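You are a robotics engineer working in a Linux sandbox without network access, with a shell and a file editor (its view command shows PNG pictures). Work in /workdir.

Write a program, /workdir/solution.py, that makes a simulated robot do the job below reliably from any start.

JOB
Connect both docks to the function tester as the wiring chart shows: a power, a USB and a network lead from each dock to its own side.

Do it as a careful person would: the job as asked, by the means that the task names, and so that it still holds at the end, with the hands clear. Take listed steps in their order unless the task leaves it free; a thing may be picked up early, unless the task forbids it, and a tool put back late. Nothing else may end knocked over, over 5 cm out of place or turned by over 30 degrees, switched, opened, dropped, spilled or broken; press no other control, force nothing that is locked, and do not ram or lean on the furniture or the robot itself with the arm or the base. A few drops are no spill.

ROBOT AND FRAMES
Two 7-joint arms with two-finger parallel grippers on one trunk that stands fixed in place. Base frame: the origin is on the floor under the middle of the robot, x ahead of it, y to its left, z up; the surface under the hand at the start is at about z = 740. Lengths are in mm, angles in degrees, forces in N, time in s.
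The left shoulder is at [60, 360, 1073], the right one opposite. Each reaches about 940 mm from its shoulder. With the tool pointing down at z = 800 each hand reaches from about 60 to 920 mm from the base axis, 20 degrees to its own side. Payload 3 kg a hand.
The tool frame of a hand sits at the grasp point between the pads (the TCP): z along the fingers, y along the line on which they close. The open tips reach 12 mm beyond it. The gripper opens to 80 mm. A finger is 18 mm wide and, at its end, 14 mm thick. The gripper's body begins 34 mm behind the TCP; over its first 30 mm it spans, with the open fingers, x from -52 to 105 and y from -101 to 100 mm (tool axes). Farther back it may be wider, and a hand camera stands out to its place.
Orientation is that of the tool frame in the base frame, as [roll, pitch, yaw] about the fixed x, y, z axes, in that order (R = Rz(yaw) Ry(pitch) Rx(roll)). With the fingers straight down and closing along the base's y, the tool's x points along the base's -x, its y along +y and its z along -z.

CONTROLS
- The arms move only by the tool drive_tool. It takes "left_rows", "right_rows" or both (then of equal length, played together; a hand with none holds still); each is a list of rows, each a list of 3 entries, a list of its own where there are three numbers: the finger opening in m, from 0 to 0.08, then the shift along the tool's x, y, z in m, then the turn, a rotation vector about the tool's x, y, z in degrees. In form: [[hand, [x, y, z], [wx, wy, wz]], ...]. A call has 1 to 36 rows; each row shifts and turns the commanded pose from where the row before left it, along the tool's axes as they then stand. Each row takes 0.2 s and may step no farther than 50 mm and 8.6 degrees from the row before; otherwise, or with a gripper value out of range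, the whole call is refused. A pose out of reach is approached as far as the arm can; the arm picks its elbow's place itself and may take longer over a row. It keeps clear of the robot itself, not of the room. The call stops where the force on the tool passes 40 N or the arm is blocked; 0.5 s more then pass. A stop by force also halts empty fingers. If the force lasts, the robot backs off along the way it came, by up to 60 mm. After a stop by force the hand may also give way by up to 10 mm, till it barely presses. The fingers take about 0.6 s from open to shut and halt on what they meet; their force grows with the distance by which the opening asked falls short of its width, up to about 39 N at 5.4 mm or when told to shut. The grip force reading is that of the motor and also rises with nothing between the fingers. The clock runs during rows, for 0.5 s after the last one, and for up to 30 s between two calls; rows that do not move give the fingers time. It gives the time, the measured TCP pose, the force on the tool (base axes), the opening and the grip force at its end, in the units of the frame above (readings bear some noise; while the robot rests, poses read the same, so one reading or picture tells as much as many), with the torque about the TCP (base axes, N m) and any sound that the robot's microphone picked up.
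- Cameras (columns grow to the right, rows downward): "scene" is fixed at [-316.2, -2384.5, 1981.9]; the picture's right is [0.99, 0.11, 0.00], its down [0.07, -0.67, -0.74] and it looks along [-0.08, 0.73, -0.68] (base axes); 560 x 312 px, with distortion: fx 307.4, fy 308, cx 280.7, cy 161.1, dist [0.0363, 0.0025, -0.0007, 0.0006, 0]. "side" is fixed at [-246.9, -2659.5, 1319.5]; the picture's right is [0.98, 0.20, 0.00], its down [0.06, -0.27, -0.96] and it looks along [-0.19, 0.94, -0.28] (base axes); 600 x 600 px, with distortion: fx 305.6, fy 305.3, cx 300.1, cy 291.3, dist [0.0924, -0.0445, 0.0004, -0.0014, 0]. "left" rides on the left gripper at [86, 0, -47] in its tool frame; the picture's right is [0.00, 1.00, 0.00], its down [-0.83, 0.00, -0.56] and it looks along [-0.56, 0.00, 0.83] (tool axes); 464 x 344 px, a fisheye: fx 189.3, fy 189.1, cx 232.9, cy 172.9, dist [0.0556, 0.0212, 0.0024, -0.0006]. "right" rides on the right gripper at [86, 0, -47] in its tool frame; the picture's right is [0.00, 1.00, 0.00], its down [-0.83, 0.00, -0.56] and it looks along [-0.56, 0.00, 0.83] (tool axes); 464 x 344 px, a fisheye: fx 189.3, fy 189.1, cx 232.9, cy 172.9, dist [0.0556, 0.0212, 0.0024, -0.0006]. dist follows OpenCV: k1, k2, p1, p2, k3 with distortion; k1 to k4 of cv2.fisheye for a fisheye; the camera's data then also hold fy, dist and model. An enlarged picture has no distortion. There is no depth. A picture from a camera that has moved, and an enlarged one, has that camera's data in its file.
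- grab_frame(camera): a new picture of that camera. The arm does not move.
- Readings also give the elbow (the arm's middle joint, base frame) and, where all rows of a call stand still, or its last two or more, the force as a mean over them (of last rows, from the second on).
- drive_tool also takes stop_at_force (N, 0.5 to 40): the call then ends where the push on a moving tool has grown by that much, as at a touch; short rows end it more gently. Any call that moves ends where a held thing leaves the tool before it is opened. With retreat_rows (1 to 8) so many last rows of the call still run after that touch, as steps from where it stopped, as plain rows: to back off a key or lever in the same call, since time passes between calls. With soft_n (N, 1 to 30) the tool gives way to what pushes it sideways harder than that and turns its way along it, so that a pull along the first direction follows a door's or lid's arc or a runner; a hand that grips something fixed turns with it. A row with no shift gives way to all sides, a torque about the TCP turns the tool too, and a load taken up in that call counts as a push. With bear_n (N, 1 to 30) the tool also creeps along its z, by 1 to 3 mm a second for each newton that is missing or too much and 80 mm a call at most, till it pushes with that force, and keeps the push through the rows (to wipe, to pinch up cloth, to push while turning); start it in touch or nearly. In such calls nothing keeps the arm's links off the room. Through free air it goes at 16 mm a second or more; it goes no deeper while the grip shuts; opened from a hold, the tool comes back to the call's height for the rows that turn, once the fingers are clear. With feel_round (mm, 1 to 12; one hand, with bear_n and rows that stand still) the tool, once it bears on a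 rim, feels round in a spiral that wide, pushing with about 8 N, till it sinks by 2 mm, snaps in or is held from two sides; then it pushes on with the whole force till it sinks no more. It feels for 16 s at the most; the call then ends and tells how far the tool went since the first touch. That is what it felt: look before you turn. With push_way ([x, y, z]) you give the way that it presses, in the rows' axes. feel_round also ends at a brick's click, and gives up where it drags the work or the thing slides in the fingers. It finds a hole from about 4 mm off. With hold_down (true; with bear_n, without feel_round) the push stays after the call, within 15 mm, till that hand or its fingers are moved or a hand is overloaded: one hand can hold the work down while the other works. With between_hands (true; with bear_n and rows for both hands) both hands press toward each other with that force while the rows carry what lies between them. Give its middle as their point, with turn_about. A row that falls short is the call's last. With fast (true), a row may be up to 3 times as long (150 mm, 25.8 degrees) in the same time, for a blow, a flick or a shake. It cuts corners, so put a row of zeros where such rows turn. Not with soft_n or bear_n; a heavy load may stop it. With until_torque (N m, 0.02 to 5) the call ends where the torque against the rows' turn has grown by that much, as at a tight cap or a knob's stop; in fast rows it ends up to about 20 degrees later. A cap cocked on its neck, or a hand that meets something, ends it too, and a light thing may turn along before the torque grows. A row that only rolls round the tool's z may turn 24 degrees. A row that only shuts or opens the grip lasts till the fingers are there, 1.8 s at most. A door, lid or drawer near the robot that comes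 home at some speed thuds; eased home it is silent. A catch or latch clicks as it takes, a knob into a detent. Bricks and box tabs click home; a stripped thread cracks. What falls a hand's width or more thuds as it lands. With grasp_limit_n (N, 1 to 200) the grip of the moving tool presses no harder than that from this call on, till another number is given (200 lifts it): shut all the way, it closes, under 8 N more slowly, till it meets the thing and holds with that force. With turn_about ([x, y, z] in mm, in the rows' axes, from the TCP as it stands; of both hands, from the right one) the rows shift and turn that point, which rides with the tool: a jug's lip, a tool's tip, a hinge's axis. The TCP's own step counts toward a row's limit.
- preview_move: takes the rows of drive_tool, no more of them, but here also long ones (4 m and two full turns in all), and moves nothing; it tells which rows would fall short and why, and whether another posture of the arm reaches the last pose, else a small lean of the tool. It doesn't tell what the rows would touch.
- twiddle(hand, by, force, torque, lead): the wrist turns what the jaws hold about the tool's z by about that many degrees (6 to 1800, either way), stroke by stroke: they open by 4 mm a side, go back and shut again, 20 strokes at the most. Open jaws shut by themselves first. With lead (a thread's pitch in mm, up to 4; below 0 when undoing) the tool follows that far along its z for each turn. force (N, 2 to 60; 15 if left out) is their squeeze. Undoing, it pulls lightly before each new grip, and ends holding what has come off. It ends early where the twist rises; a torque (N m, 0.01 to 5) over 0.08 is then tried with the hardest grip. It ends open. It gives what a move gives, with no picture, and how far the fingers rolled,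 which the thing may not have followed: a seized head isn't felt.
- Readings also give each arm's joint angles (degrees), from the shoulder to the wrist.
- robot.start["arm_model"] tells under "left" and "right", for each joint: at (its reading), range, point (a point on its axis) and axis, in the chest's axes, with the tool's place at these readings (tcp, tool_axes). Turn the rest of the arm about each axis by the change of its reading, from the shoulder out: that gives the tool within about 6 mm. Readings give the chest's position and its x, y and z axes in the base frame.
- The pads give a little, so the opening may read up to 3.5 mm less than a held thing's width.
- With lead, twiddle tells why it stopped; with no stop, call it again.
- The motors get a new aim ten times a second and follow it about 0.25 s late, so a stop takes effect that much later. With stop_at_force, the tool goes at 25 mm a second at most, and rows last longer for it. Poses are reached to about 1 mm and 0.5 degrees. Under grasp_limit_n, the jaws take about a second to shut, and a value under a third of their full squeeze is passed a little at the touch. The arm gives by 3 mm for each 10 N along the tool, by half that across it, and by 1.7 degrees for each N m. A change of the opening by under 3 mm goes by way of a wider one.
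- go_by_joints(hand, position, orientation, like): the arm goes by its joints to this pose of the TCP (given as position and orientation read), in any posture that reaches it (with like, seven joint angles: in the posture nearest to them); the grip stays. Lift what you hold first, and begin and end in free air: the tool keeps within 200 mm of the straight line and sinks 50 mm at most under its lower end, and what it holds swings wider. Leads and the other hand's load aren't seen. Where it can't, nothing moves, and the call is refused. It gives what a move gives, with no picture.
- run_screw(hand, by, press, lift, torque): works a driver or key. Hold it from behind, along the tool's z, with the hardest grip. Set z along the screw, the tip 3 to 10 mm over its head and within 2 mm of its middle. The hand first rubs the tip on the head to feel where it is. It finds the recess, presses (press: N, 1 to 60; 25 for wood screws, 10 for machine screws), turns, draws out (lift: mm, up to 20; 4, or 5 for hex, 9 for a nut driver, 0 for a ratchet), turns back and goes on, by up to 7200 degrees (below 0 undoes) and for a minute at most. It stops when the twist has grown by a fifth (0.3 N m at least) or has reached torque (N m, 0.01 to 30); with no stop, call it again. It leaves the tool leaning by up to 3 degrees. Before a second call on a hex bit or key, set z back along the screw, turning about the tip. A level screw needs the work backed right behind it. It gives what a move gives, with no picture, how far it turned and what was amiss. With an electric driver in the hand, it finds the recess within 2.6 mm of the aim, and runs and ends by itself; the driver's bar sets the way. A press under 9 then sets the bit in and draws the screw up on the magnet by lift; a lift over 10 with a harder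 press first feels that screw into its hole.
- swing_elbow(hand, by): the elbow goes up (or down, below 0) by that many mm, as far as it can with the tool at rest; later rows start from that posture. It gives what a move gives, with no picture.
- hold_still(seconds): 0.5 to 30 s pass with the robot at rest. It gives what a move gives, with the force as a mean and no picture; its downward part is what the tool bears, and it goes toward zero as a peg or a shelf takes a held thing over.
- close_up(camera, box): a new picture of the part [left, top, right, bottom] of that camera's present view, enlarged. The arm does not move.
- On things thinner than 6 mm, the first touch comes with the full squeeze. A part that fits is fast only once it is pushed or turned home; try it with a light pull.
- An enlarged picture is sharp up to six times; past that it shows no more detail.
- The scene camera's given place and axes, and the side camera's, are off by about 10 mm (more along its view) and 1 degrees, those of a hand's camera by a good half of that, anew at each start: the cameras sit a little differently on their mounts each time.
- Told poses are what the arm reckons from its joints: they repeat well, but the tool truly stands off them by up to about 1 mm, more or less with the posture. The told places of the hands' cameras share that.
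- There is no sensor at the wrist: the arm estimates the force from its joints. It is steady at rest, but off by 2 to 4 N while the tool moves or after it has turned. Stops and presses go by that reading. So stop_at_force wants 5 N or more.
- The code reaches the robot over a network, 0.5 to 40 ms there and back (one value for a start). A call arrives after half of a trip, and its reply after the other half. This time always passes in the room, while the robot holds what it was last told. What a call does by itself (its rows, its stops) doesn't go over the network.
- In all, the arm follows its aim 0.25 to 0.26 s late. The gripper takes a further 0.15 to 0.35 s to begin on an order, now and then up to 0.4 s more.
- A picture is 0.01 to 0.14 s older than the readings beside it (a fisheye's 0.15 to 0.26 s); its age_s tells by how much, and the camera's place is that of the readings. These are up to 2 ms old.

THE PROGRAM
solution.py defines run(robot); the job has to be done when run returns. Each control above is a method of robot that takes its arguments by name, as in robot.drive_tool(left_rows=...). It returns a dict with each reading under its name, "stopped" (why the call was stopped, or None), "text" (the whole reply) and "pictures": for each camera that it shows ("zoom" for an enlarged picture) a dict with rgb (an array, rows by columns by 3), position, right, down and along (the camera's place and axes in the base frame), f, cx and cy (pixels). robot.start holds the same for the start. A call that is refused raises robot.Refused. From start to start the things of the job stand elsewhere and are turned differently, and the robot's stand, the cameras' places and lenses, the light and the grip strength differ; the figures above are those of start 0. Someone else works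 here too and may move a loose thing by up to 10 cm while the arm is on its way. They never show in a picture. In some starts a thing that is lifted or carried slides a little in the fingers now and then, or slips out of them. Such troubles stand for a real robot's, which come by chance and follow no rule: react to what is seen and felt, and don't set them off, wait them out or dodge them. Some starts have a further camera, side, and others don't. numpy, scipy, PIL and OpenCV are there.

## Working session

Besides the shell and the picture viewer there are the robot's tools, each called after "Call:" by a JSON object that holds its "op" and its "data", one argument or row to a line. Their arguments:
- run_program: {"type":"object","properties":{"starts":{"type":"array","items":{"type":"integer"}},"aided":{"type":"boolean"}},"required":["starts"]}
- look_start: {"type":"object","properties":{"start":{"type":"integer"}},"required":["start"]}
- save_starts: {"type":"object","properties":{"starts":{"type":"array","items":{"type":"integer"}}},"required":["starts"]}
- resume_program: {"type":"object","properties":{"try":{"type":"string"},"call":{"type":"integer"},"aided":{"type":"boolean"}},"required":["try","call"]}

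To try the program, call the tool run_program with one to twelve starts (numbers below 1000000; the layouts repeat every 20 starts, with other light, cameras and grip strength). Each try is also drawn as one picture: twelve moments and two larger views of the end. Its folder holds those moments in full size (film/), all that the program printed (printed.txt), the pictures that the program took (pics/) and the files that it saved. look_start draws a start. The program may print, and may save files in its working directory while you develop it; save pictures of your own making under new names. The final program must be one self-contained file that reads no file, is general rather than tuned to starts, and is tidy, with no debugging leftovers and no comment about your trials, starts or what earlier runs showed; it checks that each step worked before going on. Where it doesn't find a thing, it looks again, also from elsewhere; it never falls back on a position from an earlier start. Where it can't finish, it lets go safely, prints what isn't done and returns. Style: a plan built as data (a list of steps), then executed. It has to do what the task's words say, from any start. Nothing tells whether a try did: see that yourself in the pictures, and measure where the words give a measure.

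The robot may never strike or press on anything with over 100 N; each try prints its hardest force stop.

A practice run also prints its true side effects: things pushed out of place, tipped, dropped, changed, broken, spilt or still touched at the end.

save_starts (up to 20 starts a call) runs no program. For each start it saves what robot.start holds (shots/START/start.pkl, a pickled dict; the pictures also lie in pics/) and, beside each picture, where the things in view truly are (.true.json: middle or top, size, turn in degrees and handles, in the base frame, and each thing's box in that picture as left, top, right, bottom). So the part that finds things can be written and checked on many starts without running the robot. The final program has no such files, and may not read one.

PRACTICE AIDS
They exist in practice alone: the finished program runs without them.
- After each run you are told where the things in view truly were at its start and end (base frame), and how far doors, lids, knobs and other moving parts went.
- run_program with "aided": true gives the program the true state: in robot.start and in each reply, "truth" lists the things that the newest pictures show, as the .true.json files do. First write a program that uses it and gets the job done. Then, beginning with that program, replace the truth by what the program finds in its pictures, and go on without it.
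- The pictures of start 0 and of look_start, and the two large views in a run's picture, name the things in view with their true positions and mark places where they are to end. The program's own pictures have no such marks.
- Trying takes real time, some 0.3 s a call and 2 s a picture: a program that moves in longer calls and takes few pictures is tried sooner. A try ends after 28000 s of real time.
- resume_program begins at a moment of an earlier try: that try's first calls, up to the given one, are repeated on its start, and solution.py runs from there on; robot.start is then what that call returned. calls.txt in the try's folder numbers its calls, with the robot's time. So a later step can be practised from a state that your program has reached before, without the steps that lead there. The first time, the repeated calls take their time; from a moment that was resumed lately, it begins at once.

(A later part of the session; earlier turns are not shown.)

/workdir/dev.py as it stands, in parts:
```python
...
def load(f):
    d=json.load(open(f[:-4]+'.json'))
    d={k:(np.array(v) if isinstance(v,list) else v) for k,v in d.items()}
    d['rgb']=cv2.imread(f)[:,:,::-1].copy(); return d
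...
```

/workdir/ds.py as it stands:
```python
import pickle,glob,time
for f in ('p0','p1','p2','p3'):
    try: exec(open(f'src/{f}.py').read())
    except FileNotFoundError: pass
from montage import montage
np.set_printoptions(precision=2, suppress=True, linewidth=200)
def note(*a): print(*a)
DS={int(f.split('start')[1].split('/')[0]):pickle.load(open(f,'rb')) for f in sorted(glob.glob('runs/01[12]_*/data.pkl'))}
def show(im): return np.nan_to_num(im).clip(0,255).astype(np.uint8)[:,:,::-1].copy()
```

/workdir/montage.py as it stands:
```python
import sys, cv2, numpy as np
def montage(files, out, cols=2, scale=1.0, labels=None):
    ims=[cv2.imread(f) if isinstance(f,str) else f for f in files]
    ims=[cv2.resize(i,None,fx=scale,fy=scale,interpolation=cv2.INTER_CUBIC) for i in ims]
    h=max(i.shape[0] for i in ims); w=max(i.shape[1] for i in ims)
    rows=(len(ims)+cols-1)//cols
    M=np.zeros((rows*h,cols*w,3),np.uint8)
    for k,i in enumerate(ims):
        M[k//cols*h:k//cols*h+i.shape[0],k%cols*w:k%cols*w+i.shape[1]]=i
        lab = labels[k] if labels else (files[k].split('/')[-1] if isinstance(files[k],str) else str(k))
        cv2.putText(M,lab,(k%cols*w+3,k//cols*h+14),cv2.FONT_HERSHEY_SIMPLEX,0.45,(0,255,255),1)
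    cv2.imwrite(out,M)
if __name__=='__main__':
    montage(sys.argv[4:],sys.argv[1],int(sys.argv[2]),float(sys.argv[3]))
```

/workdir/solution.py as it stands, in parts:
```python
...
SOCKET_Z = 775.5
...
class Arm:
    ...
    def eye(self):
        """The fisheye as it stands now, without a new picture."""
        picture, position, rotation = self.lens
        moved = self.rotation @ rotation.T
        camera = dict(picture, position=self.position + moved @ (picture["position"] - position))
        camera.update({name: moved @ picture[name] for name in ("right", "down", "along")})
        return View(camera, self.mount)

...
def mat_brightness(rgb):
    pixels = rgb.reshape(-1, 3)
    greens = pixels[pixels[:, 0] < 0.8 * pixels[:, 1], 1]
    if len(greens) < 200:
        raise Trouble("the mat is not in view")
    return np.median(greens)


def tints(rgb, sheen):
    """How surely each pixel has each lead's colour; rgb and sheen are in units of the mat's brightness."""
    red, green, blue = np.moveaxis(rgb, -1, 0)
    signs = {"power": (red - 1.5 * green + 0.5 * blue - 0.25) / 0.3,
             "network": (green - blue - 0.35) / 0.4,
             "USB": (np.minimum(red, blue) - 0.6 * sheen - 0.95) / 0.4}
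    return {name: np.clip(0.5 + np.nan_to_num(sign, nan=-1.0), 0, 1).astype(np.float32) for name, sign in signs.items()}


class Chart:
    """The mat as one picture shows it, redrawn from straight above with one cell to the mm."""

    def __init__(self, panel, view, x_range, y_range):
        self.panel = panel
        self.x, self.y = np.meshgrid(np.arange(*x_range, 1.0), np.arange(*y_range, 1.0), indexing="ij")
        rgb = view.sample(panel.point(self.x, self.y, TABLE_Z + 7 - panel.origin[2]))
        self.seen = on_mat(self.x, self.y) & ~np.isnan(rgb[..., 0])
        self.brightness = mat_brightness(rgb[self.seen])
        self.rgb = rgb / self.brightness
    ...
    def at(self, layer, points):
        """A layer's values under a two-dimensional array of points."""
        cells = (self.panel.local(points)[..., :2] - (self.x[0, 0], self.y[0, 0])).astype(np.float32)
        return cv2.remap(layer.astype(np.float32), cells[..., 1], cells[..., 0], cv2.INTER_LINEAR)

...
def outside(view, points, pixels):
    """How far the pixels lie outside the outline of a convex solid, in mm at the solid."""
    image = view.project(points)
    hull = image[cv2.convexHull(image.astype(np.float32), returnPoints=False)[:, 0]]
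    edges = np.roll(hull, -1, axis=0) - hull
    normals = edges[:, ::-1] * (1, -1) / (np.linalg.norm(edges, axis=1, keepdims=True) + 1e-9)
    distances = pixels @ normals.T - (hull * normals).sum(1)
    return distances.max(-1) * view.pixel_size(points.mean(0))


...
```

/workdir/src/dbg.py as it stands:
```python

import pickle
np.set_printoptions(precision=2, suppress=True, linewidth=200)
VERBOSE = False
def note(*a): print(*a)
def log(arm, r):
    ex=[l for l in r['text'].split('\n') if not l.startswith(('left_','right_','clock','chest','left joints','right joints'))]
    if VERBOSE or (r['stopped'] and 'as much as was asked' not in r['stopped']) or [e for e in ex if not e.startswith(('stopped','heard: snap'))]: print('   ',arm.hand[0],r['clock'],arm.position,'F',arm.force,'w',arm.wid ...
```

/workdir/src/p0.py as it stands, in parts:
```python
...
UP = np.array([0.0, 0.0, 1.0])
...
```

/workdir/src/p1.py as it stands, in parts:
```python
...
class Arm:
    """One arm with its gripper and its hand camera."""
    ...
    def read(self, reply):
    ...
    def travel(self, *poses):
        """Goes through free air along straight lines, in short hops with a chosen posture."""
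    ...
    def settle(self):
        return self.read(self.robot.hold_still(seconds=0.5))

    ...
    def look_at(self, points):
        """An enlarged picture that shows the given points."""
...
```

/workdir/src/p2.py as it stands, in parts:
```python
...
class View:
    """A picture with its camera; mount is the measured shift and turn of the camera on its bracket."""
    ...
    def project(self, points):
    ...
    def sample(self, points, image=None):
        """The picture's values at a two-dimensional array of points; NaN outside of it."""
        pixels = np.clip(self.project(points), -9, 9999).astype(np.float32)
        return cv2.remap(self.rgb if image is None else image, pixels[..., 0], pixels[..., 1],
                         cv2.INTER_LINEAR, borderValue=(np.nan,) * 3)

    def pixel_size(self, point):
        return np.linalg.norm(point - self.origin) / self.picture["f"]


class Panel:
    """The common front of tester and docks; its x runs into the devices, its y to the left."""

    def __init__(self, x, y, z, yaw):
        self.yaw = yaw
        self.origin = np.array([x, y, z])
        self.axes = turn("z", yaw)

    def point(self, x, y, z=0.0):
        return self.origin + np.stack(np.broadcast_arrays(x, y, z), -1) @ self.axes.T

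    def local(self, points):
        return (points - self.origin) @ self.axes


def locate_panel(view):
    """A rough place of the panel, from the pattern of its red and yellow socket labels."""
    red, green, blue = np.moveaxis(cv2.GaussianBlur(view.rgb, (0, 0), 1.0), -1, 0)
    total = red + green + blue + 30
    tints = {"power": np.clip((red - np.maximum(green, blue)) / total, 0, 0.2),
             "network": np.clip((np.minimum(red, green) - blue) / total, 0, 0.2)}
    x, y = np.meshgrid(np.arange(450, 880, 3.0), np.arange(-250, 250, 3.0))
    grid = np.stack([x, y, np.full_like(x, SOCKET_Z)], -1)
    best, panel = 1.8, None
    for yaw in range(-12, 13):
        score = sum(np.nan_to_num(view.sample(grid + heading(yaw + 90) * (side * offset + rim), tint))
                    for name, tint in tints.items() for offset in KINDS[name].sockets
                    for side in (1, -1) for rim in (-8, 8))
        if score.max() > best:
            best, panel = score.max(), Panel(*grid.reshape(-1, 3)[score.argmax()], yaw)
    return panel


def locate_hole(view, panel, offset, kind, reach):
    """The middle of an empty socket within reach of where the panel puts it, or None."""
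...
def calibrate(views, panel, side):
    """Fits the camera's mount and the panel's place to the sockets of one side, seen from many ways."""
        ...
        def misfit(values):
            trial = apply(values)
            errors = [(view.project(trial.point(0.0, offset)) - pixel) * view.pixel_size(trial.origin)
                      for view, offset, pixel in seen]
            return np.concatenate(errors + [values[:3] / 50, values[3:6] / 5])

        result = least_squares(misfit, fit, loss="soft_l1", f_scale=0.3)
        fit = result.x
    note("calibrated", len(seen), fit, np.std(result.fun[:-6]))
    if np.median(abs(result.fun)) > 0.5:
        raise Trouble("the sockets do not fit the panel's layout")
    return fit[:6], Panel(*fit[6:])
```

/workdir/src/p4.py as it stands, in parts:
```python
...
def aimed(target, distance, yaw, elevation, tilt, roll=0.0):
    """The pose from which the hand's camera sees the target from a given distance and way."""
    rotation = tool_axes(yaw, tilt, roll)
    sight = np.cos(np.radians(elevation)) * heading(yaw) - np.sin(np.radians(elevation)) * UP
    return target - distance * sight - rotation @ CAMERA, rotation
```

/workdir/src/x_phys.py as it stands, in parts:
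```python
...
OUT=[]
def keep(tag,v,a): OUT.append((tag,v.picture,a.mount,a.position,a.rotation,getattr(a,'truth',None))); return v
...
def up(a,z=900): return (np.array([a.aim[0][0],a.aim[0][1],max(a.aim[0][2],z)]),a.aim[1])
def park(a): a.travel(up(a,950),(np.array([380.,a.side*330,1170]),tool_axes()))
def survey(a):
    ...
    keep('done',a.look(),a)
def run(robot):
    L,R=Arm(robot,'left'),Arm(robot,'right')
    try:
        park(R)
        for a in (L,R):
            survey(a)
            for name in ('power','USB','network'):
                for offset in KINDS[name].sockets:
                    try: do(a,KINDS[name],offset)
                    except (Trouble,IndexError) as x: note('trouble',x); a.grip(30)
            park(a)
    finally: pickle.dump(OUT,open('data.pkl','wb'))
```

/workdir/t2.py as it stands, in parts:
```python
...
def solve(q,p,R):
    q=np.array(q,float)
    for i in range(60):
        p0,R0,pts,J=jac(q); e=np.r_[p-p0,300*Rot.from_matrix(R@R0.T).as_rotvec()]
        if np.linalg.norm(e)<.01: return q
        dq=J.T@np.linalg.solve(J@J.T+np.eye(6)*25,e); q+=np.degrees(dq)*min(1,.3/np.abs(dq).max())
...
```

```bash
cd /workdir && sed -E "s/np.float64|array|'centre': |'foot_top_z': //g" runs/014_start9/printed.txt | cut -c1-330 | head -62
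```

```text
calibrated 42 [ -2.73  -0.18   9.46  -0.27  -0.07  -0.44 630.25   9.85 775.17   0.13] 0.19533049505897004
-- power 184.0 [(([-124.,   14.]), 12.0, (1.4)), (([-135.,   67.]), 12.0, (1.4))]
 fit [494.45  76.21 745.96] 11.6 0.98 {[494.0, 76.0, 746.0], 'yaw': -78.0, 'tilt': 90, [740.0, 752.0]}
 touch 758.0 w 11.0 off 0 above 9.800000000000068
 hover [-35.62  -0.16  -0.27] [ 0.3 -0.7  0.2] {[598.0, 194.0, 771.0], 'yaw': -90.0, 'tilt': 90, [765.0, 777.0]}
  try [-0.1 -0.3] -> [ 0.4 -0.3 -0.4] [-0.5  0.1 -0.3] True False
  try [1.8 0.3] -> [0.5 1.7 0. ] [-1.1  2.  -0.1] True False
  try [ 1.1 -0.1] -> [ 0.6  0.9 -0.9] [-2.1 -1.5  0.2] True False
  try [3.1 0.5] -> [ 0.7  3.2 -0.2] [-1.7 -0.7  0.2] True False
  try [-0.9  0. ] -> [ 0.6 -0.8 -0.4] [-1.2  0.6 -1.1] True False
  try [-2.1  0.7] -> [ 0.9 -2.   0.1] [-1.7  1.5 -2. ] True False
  try [-2.9 -0.1] -> [ 0.7 -2.9 -0.5] [-2.1 -0.9 -0.3] True False
  try [-0.1  1.3] -> [0.9 0.  0.2] [ 0.7 -0.7  2. ] True False
  try [-0.2  2.4] -> [1.  0.2 2. ] [-1.   0.4  0.7] True False
  try [0.2 2. ] -> [1.  0.4 2. ] [-1.4 -0.4  1.5] True False
  try [-0.5 -0.9] -> [ 0.4 -0.5 -1.5] [-3.   1.1 -0.3] True False
  try [ 0.6 -1.4] -> [ 0.7 -0.2 -2. ] [-0.9 -0.8  0.2] True False
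  try [ 0.4 -2.4] -> [ 0.6  0.9 -2.8] [-2.1 -1.7 -0.4] True False
{[603.0, 193.0, 769.0], 'yaw': -90.0, 'tilt': 90, [763.0, 776.0]} [599.4 193.1 783. ]
    l 150.8 [613.  193.9 789.5] F [ 1.   0.  -0.7] w 11.0 [ 31  32 -13 131   1   0  20] stopped in row 3 (left hand): it sank and bears again, or is held from ['the left tool went since the first touch: [8.5, -1.2, 1.9]', 'heard: snap']
clock: 150.8
left_position: [613.0, 193.9, 789.5]
left_orientation: [-179.8, 19.0, -179.7]
left_contact_force: [1.0, 0.0, -0.7]
left_mean force: [-7.53, -0.34, 1.74]
left_torque: [-0.06, -0.16, 0.05]
left_width: 11.0
left_finger_force: 32.8
left_joint angles: [30.9, 32.1, -12.6, 131.1, 1.1, -0.4, 20.4]
left_elbow: [271.9, 254.3, 1297.9]
right_position: [380.0, -330.0, 1170.1]
right_orientation: [1 [10.18  0.09  4.53] ['stopped', 'text', 'clock', 'the left tool went since the first touch', 'chest position', 'chest axes', 'heard', 'stopped in row 3 (left hand)', 'truth', 'pictures']
{[616.0, 194.0, 776.0], 'yaw': -90.0, 'tilt': 89, [770.0, 782.0]} [613.  193.9 789.5]
 in [1.28 0.09 4.73] [-7.   0.6  1.8] {'stopped': None, 'clock': 152.5, 'pictures': {}}
 pull [1.18 0.09 4.53] [ 6.7  0.3 -2.1]
 pull [0.88 0.09 4.53] [ 8.7  0.  -2.7]
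 pull [-0.32  0.2   4.53] [ 7.8 -0.4 -2.8]
 pull [-1.32  0.4   4.53] [ 7.6 -0.4 -2.7]
 pull [-4.52  0.51  4.83] [ 3.8  1.3 -2. ]
{[610.0, 194.0, 776.0], 'yaw': -90.0, 'tilt': 90, [770.0, 782.0]} [607.3 194.3 789.8]
-- USB 68.0 [(([-108.,  -82.]), -30.0, (1.4)), (([-83., -34.]), -24.0, (1.39)), (([-78., 296.]), -30.0, (1.37)), (([-105.,  253.]), -30.0, (1.37))]
 fit [523.24 262.56 744.55] -32.1 0.93 {[522.0, 263.0, 744.0], 'yaw': -122.0, 'tilt': 90, [740.0, 749.0]}
 touch 754.8 w 16.0 off 0 above 11.400000000000091
 hover [-35.09  -0.06   0.33] [-0.8  1.5  0.4] {[598.0, 78.0, 775.0], 'yaw': -90.0, 'tilt': 90, [771.0, 780.0]}
  try [ 0.1 -0.4] -> [4.6 0.2 0.3] [-5.5  0.2  3.1] False False
  try [ 1.  -0.7] -> [ 4.2  0.4 -0.1] [-5.5  0.1  4.2] False False
  try [ 1.7 -1.4] -> [ 3.   1.  -0.5] [-0.8  0.7  3. ] True False
  try [ 3.4 -1.2] -> [ 1.2  2.8 -1.5] [-3.1  0.5 -0.8] True False
  try [-0.8  0.2] -> [ 4.7 -0.1 -0.3] [-6.5  1.3  2.9] False False
  try [-1.5 -0.5] -> [ 1.1 -1.4 -1.4] [-2.1  1.4  1.7] True False
  try [-2.6  0.6] -> [ 1.2 -2.7  0.5] [-2.2 -1.9 -0.5] True False
  try [-0.2  0.7] -> [ 5.1 -0.1 -0.1] [-7.5  1.   0.7] False False
  try [0.7 1.3] -> [ 4.6 -0.1 -0.1] [-7.2 -0.3 -0.4] False False
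  try [0.6 0.4] -> [4.4 0.  0.1] [-5.1  0.6  0.7] False False
  try [-0.3 -3.5] -> [ 1.3  0.1 -4.1] [-0.8  0.6  1.2] True False
  try [ 0.3 -1.2] -> [ 1.7  0.2 -0.4] [-0.7 -0.4  0.9] True False
  try [-0.4 -3.7] -> [ 1.2 -0.3 -4. ] [-1.7  0.5 -0.9] True False
{[603.0, 78.0, 773.0], 'yaw': -90.0, 'tilt': 92, [768.0, 778.0]} [600.1  78.3 784.4]
    l 270.8 [612.3  78.5 787.4] F [ 3.3  0.1 -3.9] w 16.0 [ 46  37 -18 122   1   6  32] stopped in row 3 (left hand): it sank and bears again, or is held from ['the left tool went since the first touch: [7.6, -2.1, -1.8]', 'heard: snap']
clock: 270.8
left_position: [612.3, 78.5, 787.4]
left_orientation: [180.0, 19.2, 179.8]
```

```bash
cd /workdir/src && python3 - <<'E'
s=open('x_phys.py').read()
a=s.index("def run(robot):")
s=s[:a]+'''def run(robot):
    L,R=Arm(robot,'left'),Arm(robot,'right'); a=R
    park(L); survey(a); P=a.panel
    for x,y in ((-100,-380),(-100,-480)):
        a.travel(up(a,1000),aimed(P.point(x,y,260),0,0,90,-15)); a.settle()
        keep('tray',a.look_at(P.point(np.array([-280,-280,80,80]),np.array([-400,-600,-400,-600]),-10)),a)
    p=aimed(P.point(-130,-470,10),230,-80,14,20); a.travel((p[0]+100*UP,p[1]),p); a.settle(); note(P.local(a.position))
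    keep('tray',a.look_at(P.point(np.array([-280,-280,40,40]),-470,np.array([-35,40,-35,40]))),a)
    a.travel(up(a,1000))
    pickle.dump((OUT,(*P.origin,P.yaw)),open('data.pkl','wb'))
'''
open('x_tray.py','w').write(s)
E
cat p0.py p1.py p2.py p3.py p4.py dbg.py x_tray.py > ../solution.py
```

```text
(no output)
```

Call:
{"op": "run_program", "data": {
  "starts": [3]
}}

```text
start 3: the program ran to its end; ended at 71 s after 59 calls; force stops 0; side effects: none; picture: runs/015_start3/film.png
truly, at the start (base frame, mm): power lead middle [517.0, 26.0, 747.0]; power plug middle [587.0, 100.0, 746.0], turned -57.0 degrees; power plug middle [615.0, 57.0, 746.0], turned -57.0 degrees; usb lead middle [541.0, 203.0, 742.0]; usb plug middle [640.0, 231.0, 744.0], turned -89.0 degrees; usb plug middle [642.0, 179.0, 744.0], turned -89.0 degrees; network lead middle [406.0, 84.0, 742.0]; network plug middle [505.0, 119.0, 747.0], turned -85.0 degrees; network plug middle [509.0, 67.0, 747.0], turned -85.0 degrees; power lead middle [394.0, -64.0, 741.0]; power plug middle [494.0, -38.0, 746.0], turned -90.0 degrees; power plug middle [494.0, -90.0, 746.0], turned -90.0 degrees; usb lead middle [519.0, -89.0, 744.0]; usb plug middle [622.0, -99.0, 744.0], turned -114.0 degrees; usb plug middle [601.0, -147.0, 744.0], turned -114.0 degrees; network lead middle [652.0, -373.0, 743.0]
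truly, at the end (base frame, mm): power lead middle [517.0, 26.0, 747.0]; power plug middle [587.0, 100.0, 746.0], turned -57.0 degrees; power plug middle [615.0, 57.0, 746.0], turned -57.0 degrees; usb lead middle [541.0, 203.0, 742.0]; usb plug middle [640.0, 231.0, 744.0], turned -89.0 degrees; usb plug middle [642.0, 179.0, 744.0], turned -89.0 degrees; network lead middle [406.0, 84.0, 742.0]; network plug middle [505.0, 119.0, 747.0], turned -85.0 degrees; network plug middle [509.0, 67.0, 747.0], turned -85.0 degrees; power lead middle [394.0, -64.0, 741.0]; power plug middle [494.0, -38.0, 746.0], turned -90.0 degrees; power plug middle [494.0, -90.0, 746.0], turned -90.0 degrees; usb lead middle [519.0, -89.0, 744.0]; usb plug middle [622.0, -99.0, 744.0], turned -114.0 degrees; usb plug middle [601.0, -147.0, 744.0], turned -114.0 degrees; network lead middle [652.0, -373.0, 743.0]
calibrated 42 [  0.6    2.43 -10.19   0.48  -0.24  -0.17 678.77   9.95 776.4    0.06] 0.08323119340196884
[-151.74 -345.79   50.8 ]
```

```bash
cd /workdir && cat > t11.py <<'E'
exec(open('ds.py').read())
O,p=pickle.load(open('runs/015_start3/data.pkl','rb')); P=Panel(*p); V=[View(o[1],o[2]) for o in O]
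ims=[]
x,y=np.meshgrid(np.arange(120,-300,-1.),np.arange(-380,-620,-1.),indexing='ij')
for v in V[:2]:
    im=show(v.sample(P.point(x,y,0)))
    for yy in (-420,-440,-460,-480): cv2.line(im,(-380-yy,0),(-380-yy,12),(0,255,0))
    ims.append(im)
z,x=np.meshgrid(np.arange(100,-10,-.5),np.arange(60,-300,-.5),indexing='ij')
im=show(V[2].sample(P.point(x,-460,z-35.6)))
for zz in (0,20,40,60,80): cv2.line(im,(0,200-2*zz),(720,200-2*zz),(0,255,0)); cv2.putText(im,str(zz),(0,198-2*zz),0,.4,(0,255,0))
M=np.zeros((420,480+720,3),np.uint8); M[:,:240]=ims[0]; M[:,240:480]=ims[1]; M[:220,480:]=im; cv2.imwrite('v/a.png',M); print(P.local(V[2].origin))
E
python3 t11.py
```

```text
[-169.31 -243.7    74.1 ]
```

View /workdir/v/a.png

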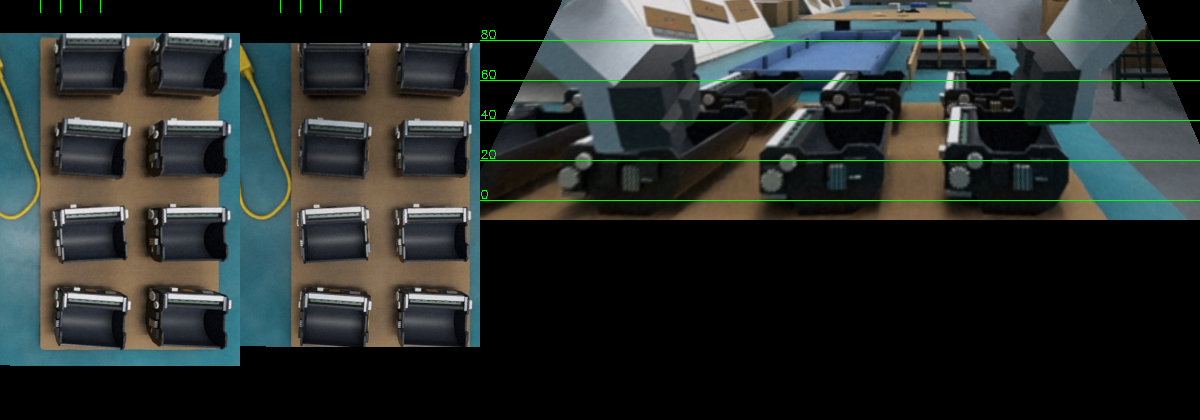

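```bash
cd /workdir/src && cat > p0.py <<'E'
"""Wires both docks to the function tester: a power, a USB and a network lead for each side.

Each arm measures the sockets and its own camera, picks the plugs from the mat one by one, pushes each
home till it snaps, and inspects its work. Lengths are in mm, angles in degrees and forces in N.
"""
from collections import namedtuple
from itertools import combinations, product

import cv2
import numpy as np
from scipy.optimize import least_squares
from scipy.spatial.transform import Rotation

UP = np.array([0.0, 0.0, 1.0])
CAMERA = np.array([86.0, 0.0, -47.0])  # a hand camera's place in the tool frame
BENCH_Z = 740.0       # rough height of the bench, to begin the search with
SOCKET_HEIGHT = 35.6  # of all sockets above the mat
WALL = 530.0          # from the tester's middle to the wall on its left
CABLE = 4.0           # a cable's thickness
TILT = 20.0           # a level plug is held with this lean, which keeps the hand off the devices
HOLD_BACK = 4.0       # the TCP holds a plug this far behind the middle of its body
TIP = 14.6            # the fingertips reach this far below the TCP

# body, nose: length, width, height; hole: half width, half height;
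# sockets: distance from the tester's middle to its own socket and to the dock's, as the chart pairs them.
Kind = namedtuple("Kind", "name body nose hole sockets")
KINDS = {kind.name: kind for kind in (
    Kind("power", (28.0, 12.0, 12.0), (9.0, 5.5, 5.5), (3.0, 3.0), (104.0, 184.0)),
    Kind("USB", (28.0, 17.0, 9.0), (9.0, 12.0, 4.5), (6.3, 2.6), (68.0, 220.0)),
    Kind("network", (26.0, 15.0, 14.0), (13.0, 11.7, 8.0), (6.2, 4.4), (32.0, 256.0)))}

Pose = namedtuple("Pose", "position rotation")
Plug = namedtuple("Plug", "kind middle yaw score")
Grasp = namedtuple("Grasp", "cost pose opening thickness")
Step = namedtuple("Step", "action hand lead")


class Trouble(Exception):
    """Something did not work out; it may be tried again."""


# ---------------------------------------------------------------- geometry

def turn(axis, degrees):
    return cv2.Rodrigues(np.radians(float(degrees)) * np.eye(3)["xyz".index(axis)])[0]


def tool_axes(yaw=0.0, tilt=0.0, roll=0.0):
    """Fingers down and leaning ahead by tilt, with the camera on the robot's side."""
    return turn("z", yaw) @ turn("x", roll) @ turn("y", -tilt) @ np.diag([-1.0, 1.0, -1.0])


def tool_yaw(rotation):
    return np.degrees(np.arctan2(-rotation[0, 1], rotation[1, 1]))


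def heading(yaw):
    return np.array([np.cos(np.radians(yaw)), np.sin(np.radians(yaw)), 0.0])


def wrapped(degrees):
    return (degrees + 180.0) % 360.0 - 180.0


def shifted(pose, shift):
    return Pose(pose.position + shift, pose.rotation)


def corners(along, width, height):
    return np.array(list(product(along, (-width / 2, width / 2), (-height / 2, height / 2))))


def waypoints(start, end, longest, widest):
    """Evenly spaced poses on the straight way between two poses, the first one left out."""
    shift = end.position - start.position
    spin = Rotation.from_matrix(start.rotation.T @ end.rotation).as_rotvec()
    count = int(max(np.linalg.norm(shift) / longest, np.degrees(np.linalg.norm(spin)) / widest)) + 1
    return [Pose(start.position + shift * k / count, start.rotation @ cv2.Rodrigues(spin * k / count)[0])
            for k in range(1, count + 1)]


def aimed(target, distance, yaw, elevation, tilt, roll=0.0):
    """The pose from which the hand's camera sees the target from a given distance and direction."""
    rotation = tool_axes(yaw, tilt, roll)
    sight = np.cos(np.radians(elevation)) * heading(yaw) - np.sin(np.radians(elevation)) * UP
    return Pose(target - distance * sight - rotation @ CAMERA, rotation)


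class Panel:
    """The common front of tester and docks, at the sockets' height; x runs into the devices, y to the left."""

    def __init__(self, x, y, z, yaw):
        self.yaw = yaw
        self.origin = np.array([x, y, z])
        self.axes = turn("z", yaw)
        self.inward = self.axes[:, 0]
        self.mat_z = z - SOCKET_HEIGHT

    def point(self, x, y, z=0.0):
        return self.origin + np.stack(np.broadcast_arrays(x, y, z), -1) @ self.axes.T

    def local(self, points):
        return (points - self.origin) @ self.axes


# Boxes in the panel's frame (x range, y range, height above the mat): tester, wall, tray, docks and terminals.
FIXTURES = [((0, 110), (-129, 129), 84), ((-900, 400), (WALL, 900), 900), ((-255, 400), (-900, -432), 36)] + [
    (x, sorted((side * inner, side * outer)), top) for side in (1, -1)
    for x, inner, outer, top in (((0, 219), 160, 280, 60), ((12, 219), 170, 270, 100), ((25, 219), 165, 275, 116))]

# Points on the gripper's body and its camera, in the tool frame.
HAND = [(side * x, y, z) for side in (1, -1) for x, z in ((17, -34), (25, -46), (31, -64), (31, -95))
        for y in range(-100, 101, 10)] + [
    (x, side * y, z) for side in (1, 0, -1)
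    for x, y, z in ((-52, 16, -47), (-52, 16, -65), (-52, 16, -82), (95, 10, -50), (109, 10, -70), (76, 10, -63))]


def on_mat(x, y):
    return (x > -280) & (y > -418) & (y < WALL - 5) & ((x < -2) | (abs(y) > 283))


def clearance(panel, boxes, pose, opening):
    """The gap between the hand at a pose and the nearest of the boxes."""
    fingers = [(x, side * (opening / 2 + y), z) for x in (-9, 9) for side in (1, -1)
               for y, z in ((0, 10), (7, 10), (14, 10), (0, 0), (15, 0), (0, -12), (19, -12), (26, -34))]
    points = panel.local(pose.position + np.array(HAND + fingers) @ pose.rotation.T) + SOCKET_HEIGHT * UP
    low = np.array([(x[0], y[0], -50) for x, y, _ in boxes])[:, None]
    high = np.array([(x[1], y[1], top) for x, y, top in boxes])[:, None]
    beyond = np.maximum(low - points, points - high)
    return (np.linalg.norm(np.maximum(beyond, 0), axis=-1) + np.minimum(beyond.max(-1), 0)).min()

E
cat > p1.py <<'E'

# ---------------------------------------------------------------- arms

class Chain:
    """An arm's kinematics, for choosing a posture that is clear of the joints' limits and of the wall."""

    def __init__(self, start, hand, side):
        model = start["arm_model"][hand]
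        self.side = side
        self.home = np.array(model["at"])
        self.low, self.high = np.array(model["range"]).T
        self.points = np.array(model["point"]) + start["chest position"]
        self.axes = np.array(model["axis"]) / np.linalg.norm(model["axis"], axis=1)[:, None]
        self.tcp = np.array(model["tcp"]) + start["chest position"]
        self.tool = np.array(model["tool_axes"]).T
        self.elbow_room = 400.0

    def forward(self, angles):
        turns = Rotation.from_rotvec(self.axes * (angles - self.home)[:, None], degrees=True).as_matrix()
        rotation, shift, joints = np.eye(3), np.zeros(3), []
        for point, step in zip(self.points, turns):
            joints.append(rotation @ point + shift)
            shift = shift + rotation @ (point - step @ point)
            rotation = rotation @ step
        outward = self.side * np.array(joints)[2:5, 1] - self.elbow_room
        return rotation @ self.tcp + shift, rotation @ self.tool, outward

    def posture(self, pose):
        """Joint angles with the elbow turned inward and the wrist flat, or None where there are none."""
        def misfit(angles):
            tcp, axes, outward = self.forward(angles)
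            room = np.minimum(angles - self.low, self.high - angles)
            return np.concatenate([tcp - pose.position, 300 * cv2.Rodrigues(axes @ pose.rotation.T)[0].ravel(),
                                   np.logaddexp(0, outward / 20 + 1), np.logaddexp(0, 3 - room / 3),
                                   [0.015 * angles[4], 0.006 * angles[2]]])

        offset = pose.position - self.points[0]
        bearing = -self.side * np.degrees(np.arctan2(offset[1], offset[0]))
        angles = np.array([bearing + 15, 25, -15, 135, 0, 15, bearing + self.side * tool_yaw(pose.rotation)])
        for attempt in range(40):
            errors = misfit(angles)
            slopes = np.stack([misfit(angles + nudge) - errors for nudge in 0.01 * np.eye(7)], 1) / 0.01
            step = -np.linalg.solve(slopes.T @ slopes + 1e-4 * 1.25 ** attempt * np.eye(7), slopes.T @ errors)
            angles = angles + step / max(1.0, abs(step).max() / 15)
            if abs(step).max() < 0.3:
                break
        reached = np.linalg.norm(misfit(angles)[:6]) < 1.5 and self.forward(angles)[2].max() < 0
        inside = (angles > self.low + 3).all() and (angles < self.high - 3).all()
        plain = angles[1] > -70 and abs(angles[2]) < 85 and abs(angles[4]) < 80
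        return angles if reached and inside and plain else None


class Arm:
    """One arm with its gripper and its hand camera."""

    def __init__(self, robot, hand):
        self.robot, self.hand = robot, hand
        self.side = 1 if hand == "left" else -1
        self.chain = Chain(robot.start, hand, self.side)
        self.panel, self.mount = None, np.zeros(6)
        self.opening, self.snaps = 80.0, 0
        self.read(robot.start)
        self.aim = self.pose
        self.lens = (robot.start["pictures"][hand], self.pose)

    def read(self, reply):
        rotation = Rotation.from_euler("xyz", reply[self.hand + "_orientation"], degrees=True).as_matrix()
        self.pose = Pose(np.array(reply[self.hand + "_position"], float), rotation)
        self.force = np.array(reply[self.hand + "_contact_force"], float)
        self.width = reply[self.hand + "_width"]
        self.angles = np.array(reply[self.hand + "_joint angles"], float)
        self.snaps += "snap" in str(reply.get("heard"))
        note_reply(self, reply)
        return reply["stopped"]

    def call(self, control, **arguments):
        """Runs a control that moves the arm; tells whether it was stopped."""
        try:
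            stopped = self.read(getattr(self.robot, control)(**arguments))
        except self.robot.Refused as refusal:
            self.aim = self.pose
            raise Trouble("a move was refused: %s" % refusal)
        if stopped or np.linalg.norm(self.pose.position - self.aim.position) > 10:
            self.aim = self.pose
        return bool(stopped)

    def reaches(self, *poses):
        return all(self.chain.posture(pose) is not None for pose in poses)

    def travel(self, *poses):
        """Goes through free air along straight lines, in short hops that each have a chosen posture."""
        if not self.reaches(poses[-1]):
            raise Trouble("the %s arm cannot reach there" % self.hand)
        legs = zip((self.aim,) + poses, poses)
        for hop in [hop for start, end in legs for hop in waypoints(start, end, 130.0, 30.0)]:
            for lean in (0, 8, 16, 26):
                goal = Pose(hop.position, hop.rotation @ turn("y", lean))
                posture = self.chain.posture(goal)
                if posture is not None:
                    self.hop(goal, posture)
                    break

    def hop(self, goal, posture):
        count = int(abs(posture - self.angles).max() / 35) + 1
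        start, before = self.aim, self.angles
        spin = cv2.Rodrigues(start.rotation.T @ goal.rotation)[0]
        for share in np.arange(1, count + 1) / count:
            self.aim = Pose(start.position + share * (goal.position - start.position),
                            start.rotation @ cv2.Rodrigues(share * spin)[0])
            orientation = Rotation.from_matrix(self.aim.rotation).as_euler("xyz", degrees=True)
            if self.call("go_by_joints", hand=self.hand, position=self.aim.position.tolist(),
                         orientation=orientation.tolist(), like=(before + share * (posture - before)).tolist()):
                raise Trouble("the %s arm met something on its way" % self.hand)

    def slide(self, position, step=20.0, rest=0, **options):
        """Shifts the tool along a short straight line and rests for some rows; tells whether it was stopped."""
        shift = self.aim.rotation.T @ (position - self.aim.position)
        count = min(int(np.linalg.norm(shift) / step) + 1, 36 - rest)
        self.aim = Pose(position, self.aim.rotation)
        return self.drive([shift / count] * count + [0 * shift] * rest, **options)

    def drive(self, shifts, **options):
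        rows = [[self.opening / 1000, (shift / 1000).tolist(), [0, 0, 0]] for shift in shifts]
        return self.call("drive_tool", **{self.hand + "_rows": rows}, **options)

    def bear(self, way, force, **options):
        """Creeps along a direction of the base frame till the tool pushes with that force."""
        self.drive(np.zeros((8, 3)), bear_n=force, push_way=(self.pose.rotation.T @ way).tolist(), **options)
        self.aim = self.pose

    def grip(self, opening):
        self.opening = opening
        self.drive(np.zeros((2, 3)))

    def holds(self, thickness):
        return self.opening == 0 and -1.5 < self.width - thickness < 1.0

    def settle(self):
        self.call("hold_still", seconds=0.5)

    def look(self):
        return View(self.robot.grab_frame(camera=self.hand)["pictures"][self.hand], self.mount)

    def look_at(self, points):
        """An enlarged picture that shows the given points."""
        picture, pose = self.lens
        moved = self.pose.rotation @ pose.rotation.T
        camera = dict(picture, position=self.pose.position + moved @ (picture["position"] - pose.position))
        camera.update({name: moved @ picture[name] for name in ("right", "down", "along")})
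        pixels = View(camera, self.mount).project(points)
        size = np.array(picture["rgb"].shape[1::-1])
        low = np.clip(pixels.min(0), (60, 20), size - (80, 40))
        high = np.clip(pixels.max(0), low + 12, size - (60, 20))
        box = [int(value) for value in (*low, *(high + 1))]
        return View(self.robot.close_up(camera=self.hand, box=box)["pictures"]["zoom"], self.mount)

E
python3 - <<'E'
s=open('p2.py').read()
a=s.index("class Panel:"); b=s.index("def locate_panel")
s=s[:a]+s[b:]
s=s.replace("np.full_like(x, SOCKET_Z)","np.full_like(x, BENCH_Z + SOCKET_HEIGHT)")
s=s.replace('''    tints = {"power": np.clip''','''    labels = {"power": np.clip''').replace('''             "network": np.clip((np.minimum(red, green)''','''              "network": np.clip((np.minimum(red, green)''').replace("for name, tint in tints.items() for offset","for name, tint in labels.items() for offset")
s=s.replace('''    return panel


def locate_hole''','''    if panel is None:
        raise Trouble("the sockets are not in view")
    return panel


def locate_hole''')
s=s.replace('''    note("calibrated", len(seen), fit, np.std(result.fun[:-6]))''','''    note("calibrated", len(seen), fit, round(np.std(result.fun[:-6]), 2))''')
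open('p2.py','w').write(s)
E
cat > p3.py <<'E'

# ---------------------------------------------------------------- leads and plugs in pictures

def mat_brightness(rgb):
    pixels = rgb.reshape(-1, 3)
    greens = pixels[pixels[:, 0] < 0.8 * pixels[:, 1], 1]
    if len(greens) < 200:
        raise Trouble("the mat is not in view")
    return np.median(greens)


def tints(rgb, sheen):
    """How surely each pixel has each lead's colour; rgb and sheen are in units of the mat's brightness."""
    red, green, blue = np.moveaxis(rgb, -1, 0)
    signs = {"power": (red - 1.5 * green + 0.5 * blue - 0.25) / 0.3,
             "network": (green - blue - 0.35) / 0.4,
             "USB": (np.minimum(red, blue) - 0.6 * sheen - 0.95) / 0.4}
    return {name: np.clip(0.5 + np.nan_to_num(sign, nan=-1.0), 0, 1).astype(np.float32)
            for name, sign in signs.items()}


def patch(middle, yaw, along, across):
    """A level grid of points round a middle, turned by yaw."""
    along, across = np.meshgrid(along, across)
    return middle + np.stack([along, across, 0 * along], -1) @ turn("z", yaw).T


class Chart:
    """The mat as one picture shows it, redrawn from straight above with one cell to the mm."""

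    def __init__(self, panel, view, middle, reach):
        self.panel, self.view = panel, view
        x, y, _ = panel.local(middle)
        self.x, self.y = np.meshgrid(x + np.arange(-reach, reach), y + np.arange(-reach, reach), indexing="ij")
        self.points = panel.point(self.x, self.y, 7 - SOCKET_HEIGHT)
        rgb = view.sample(self.points)
        self.seen = on_mat(self.x, self.y) & ~np.isnan(rgb[..., 0])
        self.brightness = mat_brightness(rgb[self.seen])
        rgb = rgb / self.brightness
        self.sheen = cv2.medianBlur(np.where(self.seen, 80 * rgb[..., 0], 45).clip(0, 255).astype(np.uint8), 61) / 80
        self.tints = {name: tint * self.seen for name, tint in tints(rgb, self.sheen).items()}

    def at(self, layer, points):
        """A layer's values under a two-dimensional array of points."""
        cells = (self.panel.local(points)[..., :2] - (self.x[0, 0], self.y[0, 0])).astype(np.float32)
        return cv2.remap(np.asarray(layer, np.float32), cells[..., 1], cells[..., 0], cv2.INTER_LINEAR)

    def covered_by(self, plug, margin):
        """The cells under a plug's body and nose."""
        along, across, _ = np.moveaxis((self.points - plug.middle) @ turn("z", plug.yaw), -1, 0)
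        length, width, _ = np.array(plug.kind.body) / 2 + margin
        return (along > -length) & (along < length + plug.kind.nose[0]) & (abs(across) < width)

    def plugs(self, kind, seated):
        """The loose plugs of one kind, best first; seated gives the middles of those in sockets."""
        tint = self.tints[kind.name]
        spots = self.points[cv2.blur(tint, (7, 7)) > 0.75][:30000]
        for middle in seated:
            ray = middle - self.view.origin
            shadow = middle + ray * (self.points[0, 0, 2] - middle[2]) / ray[2]
            spots = spots[np.linalg.norm(spots - shadow, axis=1) > 24]
        if not len(spots):
            return []
        spots[:, 2] = self.panel.mat_z + kind.body[2] / 2
        length, width, _ = np.array(kind.body) / 2
        grid = patch(np.zeros(3), 0, np.arange(-36, 36.1, 1.5), np.arange(-15, 15.1, 1.5))
        along, side = grid[..., 0], abs(grid[..., 1])
        parts = ((1.0, (abs(along) < length - 1) & (side < width - 1)),
                 (0.4, (along < -length) & (side < 1)),
                 (-0.4, (abs(along) < length) & (side > width + 2) & (side < width + 6)),
                 (-0.3, (along < -length - 2) & (along > -length - 12) & (side > 5) & (side < width + 4)),
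                 (-0.2, (along > length + 2) & (along < length + 8) & (side < width)),
                 (-0.3, (along > length + kind.nose[0] + 2) & (side < 5)))
        weights = sum(weight * part / part.sum() for weight, part in parts)
        grid, weights, yaws = grid[weights != 0], weights[weights != 0], np.arange(-180.0, 180.0, 6.0)
        scores = np.array([self.at(tint, spots[:, None] + grid @ turn("z", yaw).T) @ weights for yaw in yaws])
        found = []
        while scores.max() > 0.8:
            which, spot = np.unravel_index(scores.argmax(), scores.shape)
            found.append(Plug(kind, spots[spot], yaws[which], scores.max()))
            offsets = abs((spots - spots[spot]) @ turn("z", yaws[which]))
            scores[:, (offsets[:, 0] < 28) & (offsets[:, 1] < 11)] = 0
        return found

    def trace(self, plug):
        """Points of a plug's cable, 5 mm apart, each with the direction back toward the plug."""
        point, yaw, course = plug.middle - (plug.kind.body[0] / 2 + 9) * heading(plug.yaw), plug.yaw, []
        bends = np.arange(-24, 25, 4)
        for _ in range(24):
            ways = np.array([heading(yaw + bend) for bend in bends])
            ahead = self.at(self.tints[plug.kind.name], point - ways[:, None] * np.arange(2, 15)[:, None]).mean(1)
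            if ahead.max() < 0.3:
                break
            yaw += np.average(bends, weights=ahead > 0.9 * ahead.max())
            point = point - 5 * heading(yaw)
            course.append((point, yaw))
        return course


def outside(view, points, pixels):
    """How far the pixels lie outside the outline of a convex solid, in mm at the solid."""
    image = view.project(points)
    hull = image[cv2.convexHull(image.astype(np.float32), returnPoints=False)[:, 0]]
    edges = np.roll(hull, -1, axis=0) - hull
    normals = edges[:, ::-1] * (1, -1) / (np.linalg.norm(edges, axis=1, keepdims=True) + 1e-9)
    return (pixels @ normals.T - (hull * normals).sum(1)).max(-1) * view.pixel_size(points.mean(0))


def fit_plug(chart, plug):
    """Fits the outline of a lying plug to the picture behind a chart."""
    kind, view, rounding = plug.kind, chart.view, 1.5
    length, width, height = kind.body
    body = corners((rounding - length / 2, length / 2 - rounding), width - 2 * rounding, height - 2 * rounding)
    boot = np.vstack([corners([-length / 2], 3.4, 3.4), corners([-length / 2 - 9], 1.6, 1.6)])
    nose = corners((length / 2 + 2, length / 2 + kind.nose[0]), *kind.nose[1:])
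    cable = corners((-length / 2 - 10, -length / 2 - 25), 5, 5)
    grid = patch(plug.middle, plug.yaw, np.arange(-28, 28, 0.4), np.arange(-22, 22, 0.4))
    colours = tints(view.sample(grid) / chart.brightness, chart.at(chart.sheen, grid))
    pixels, tint = view.project(grid).reshape(-1, 2), colours.pop(kind.name).ravel()
    hidden = sum(colours.values()).ravel() > 0.3

    def distance(values, solid, pixels):
        return outside(view, plug.middle + (*values[:2], 0) + solid @ turn("z", plug.yaw + values[2]).T, pixels)

    values = np.zeros(4)
    for softness in (2.0, 0.6):
        used = ((abs(distance(values, body, pixels) - rounding) < 1 + 2.5 * softness) & ~hidden
                & (distance(values, nose, pixels) > 0) & (distance(values, cable, pixels) > 0))

        def misfit(values):
            gap = np.minimum(distance(values, body, pixels[used]), distance(values, boot, pixels[used]))
            drawn = 0.5 + 0.5 * np.tanh((rounding + values[3] - gap) / softness)
            return np.concatenate([drawn - tint[used], values * (0.2, 0.2, 0.1, 5)])

        result = least_squares(misfit, values, loss="soft_l1", f_scale=0.5, max_nfev=25)
        values = result.x
    return Plug(kind, plug.middle + (*values[:2], 0), plug.yaw + values[2], np.mean(abs(result.fun) < 0.5))


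def held_frame(pose):
    """The axes that a level plug has in the fingers."""
    return pose.rotation @ tool_axes(0, TILT).T


def measure_held(shots, kind, height):
    """The height of a held plug's tip above the TCP and its pitch, or None where its edges are not seen.

    The shots have different backgrounds, so only the plug's own edges are the same in all of them.
    """
    length, width, thickness = kind.body
    offsets = np.arange(-7, 7, 0.05)

    def edge(along, across, z):
        y, z = np.meshgrid(across, z + offsets)
        points = np.stack([np.full_like(y, HOLD_BACK + along), y, z], -1)
        profiles = []
        for view, pose in shots:
            rgb = cv2.GaussianBlur(view.sample(pose.position + points @ held_frame(pose).T), (0, 0), 1.5)
            ahead, behind = np.roll(rgb, -2, axis=0), np.roll(rgb, 2, axis=0)
            contrast = (ahead - behind) / (ahead + behind + 40).mean(-1, keepdims=True)
            profiles.append(np.nan_to_num(np.linalg.norm(contrast.mean(1), axis=-1)) * (abs(offsets) < 6.8))
        return np.minimum(np.median(profiles, axis=0), 4 * np.min(profiles, axis=0))

    front = edge(length / 2 - 1.3, np.arange(2.5 - width / 2, width / 2 - 2.5, 0.1), height + thickness / 2)
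    if front.max() < 0.08:
        return None
    lift = offsets[front.argmax()]
    rear = np.minimum(*(edge(1 - length / 2, side * np.arange(3.2, width / 2 - 1.2, 0.1), height + lift - thickness / 2)
                        for side in (1, -1)))
    weighted = rear / (1 + (offsets / 3) ** 2)
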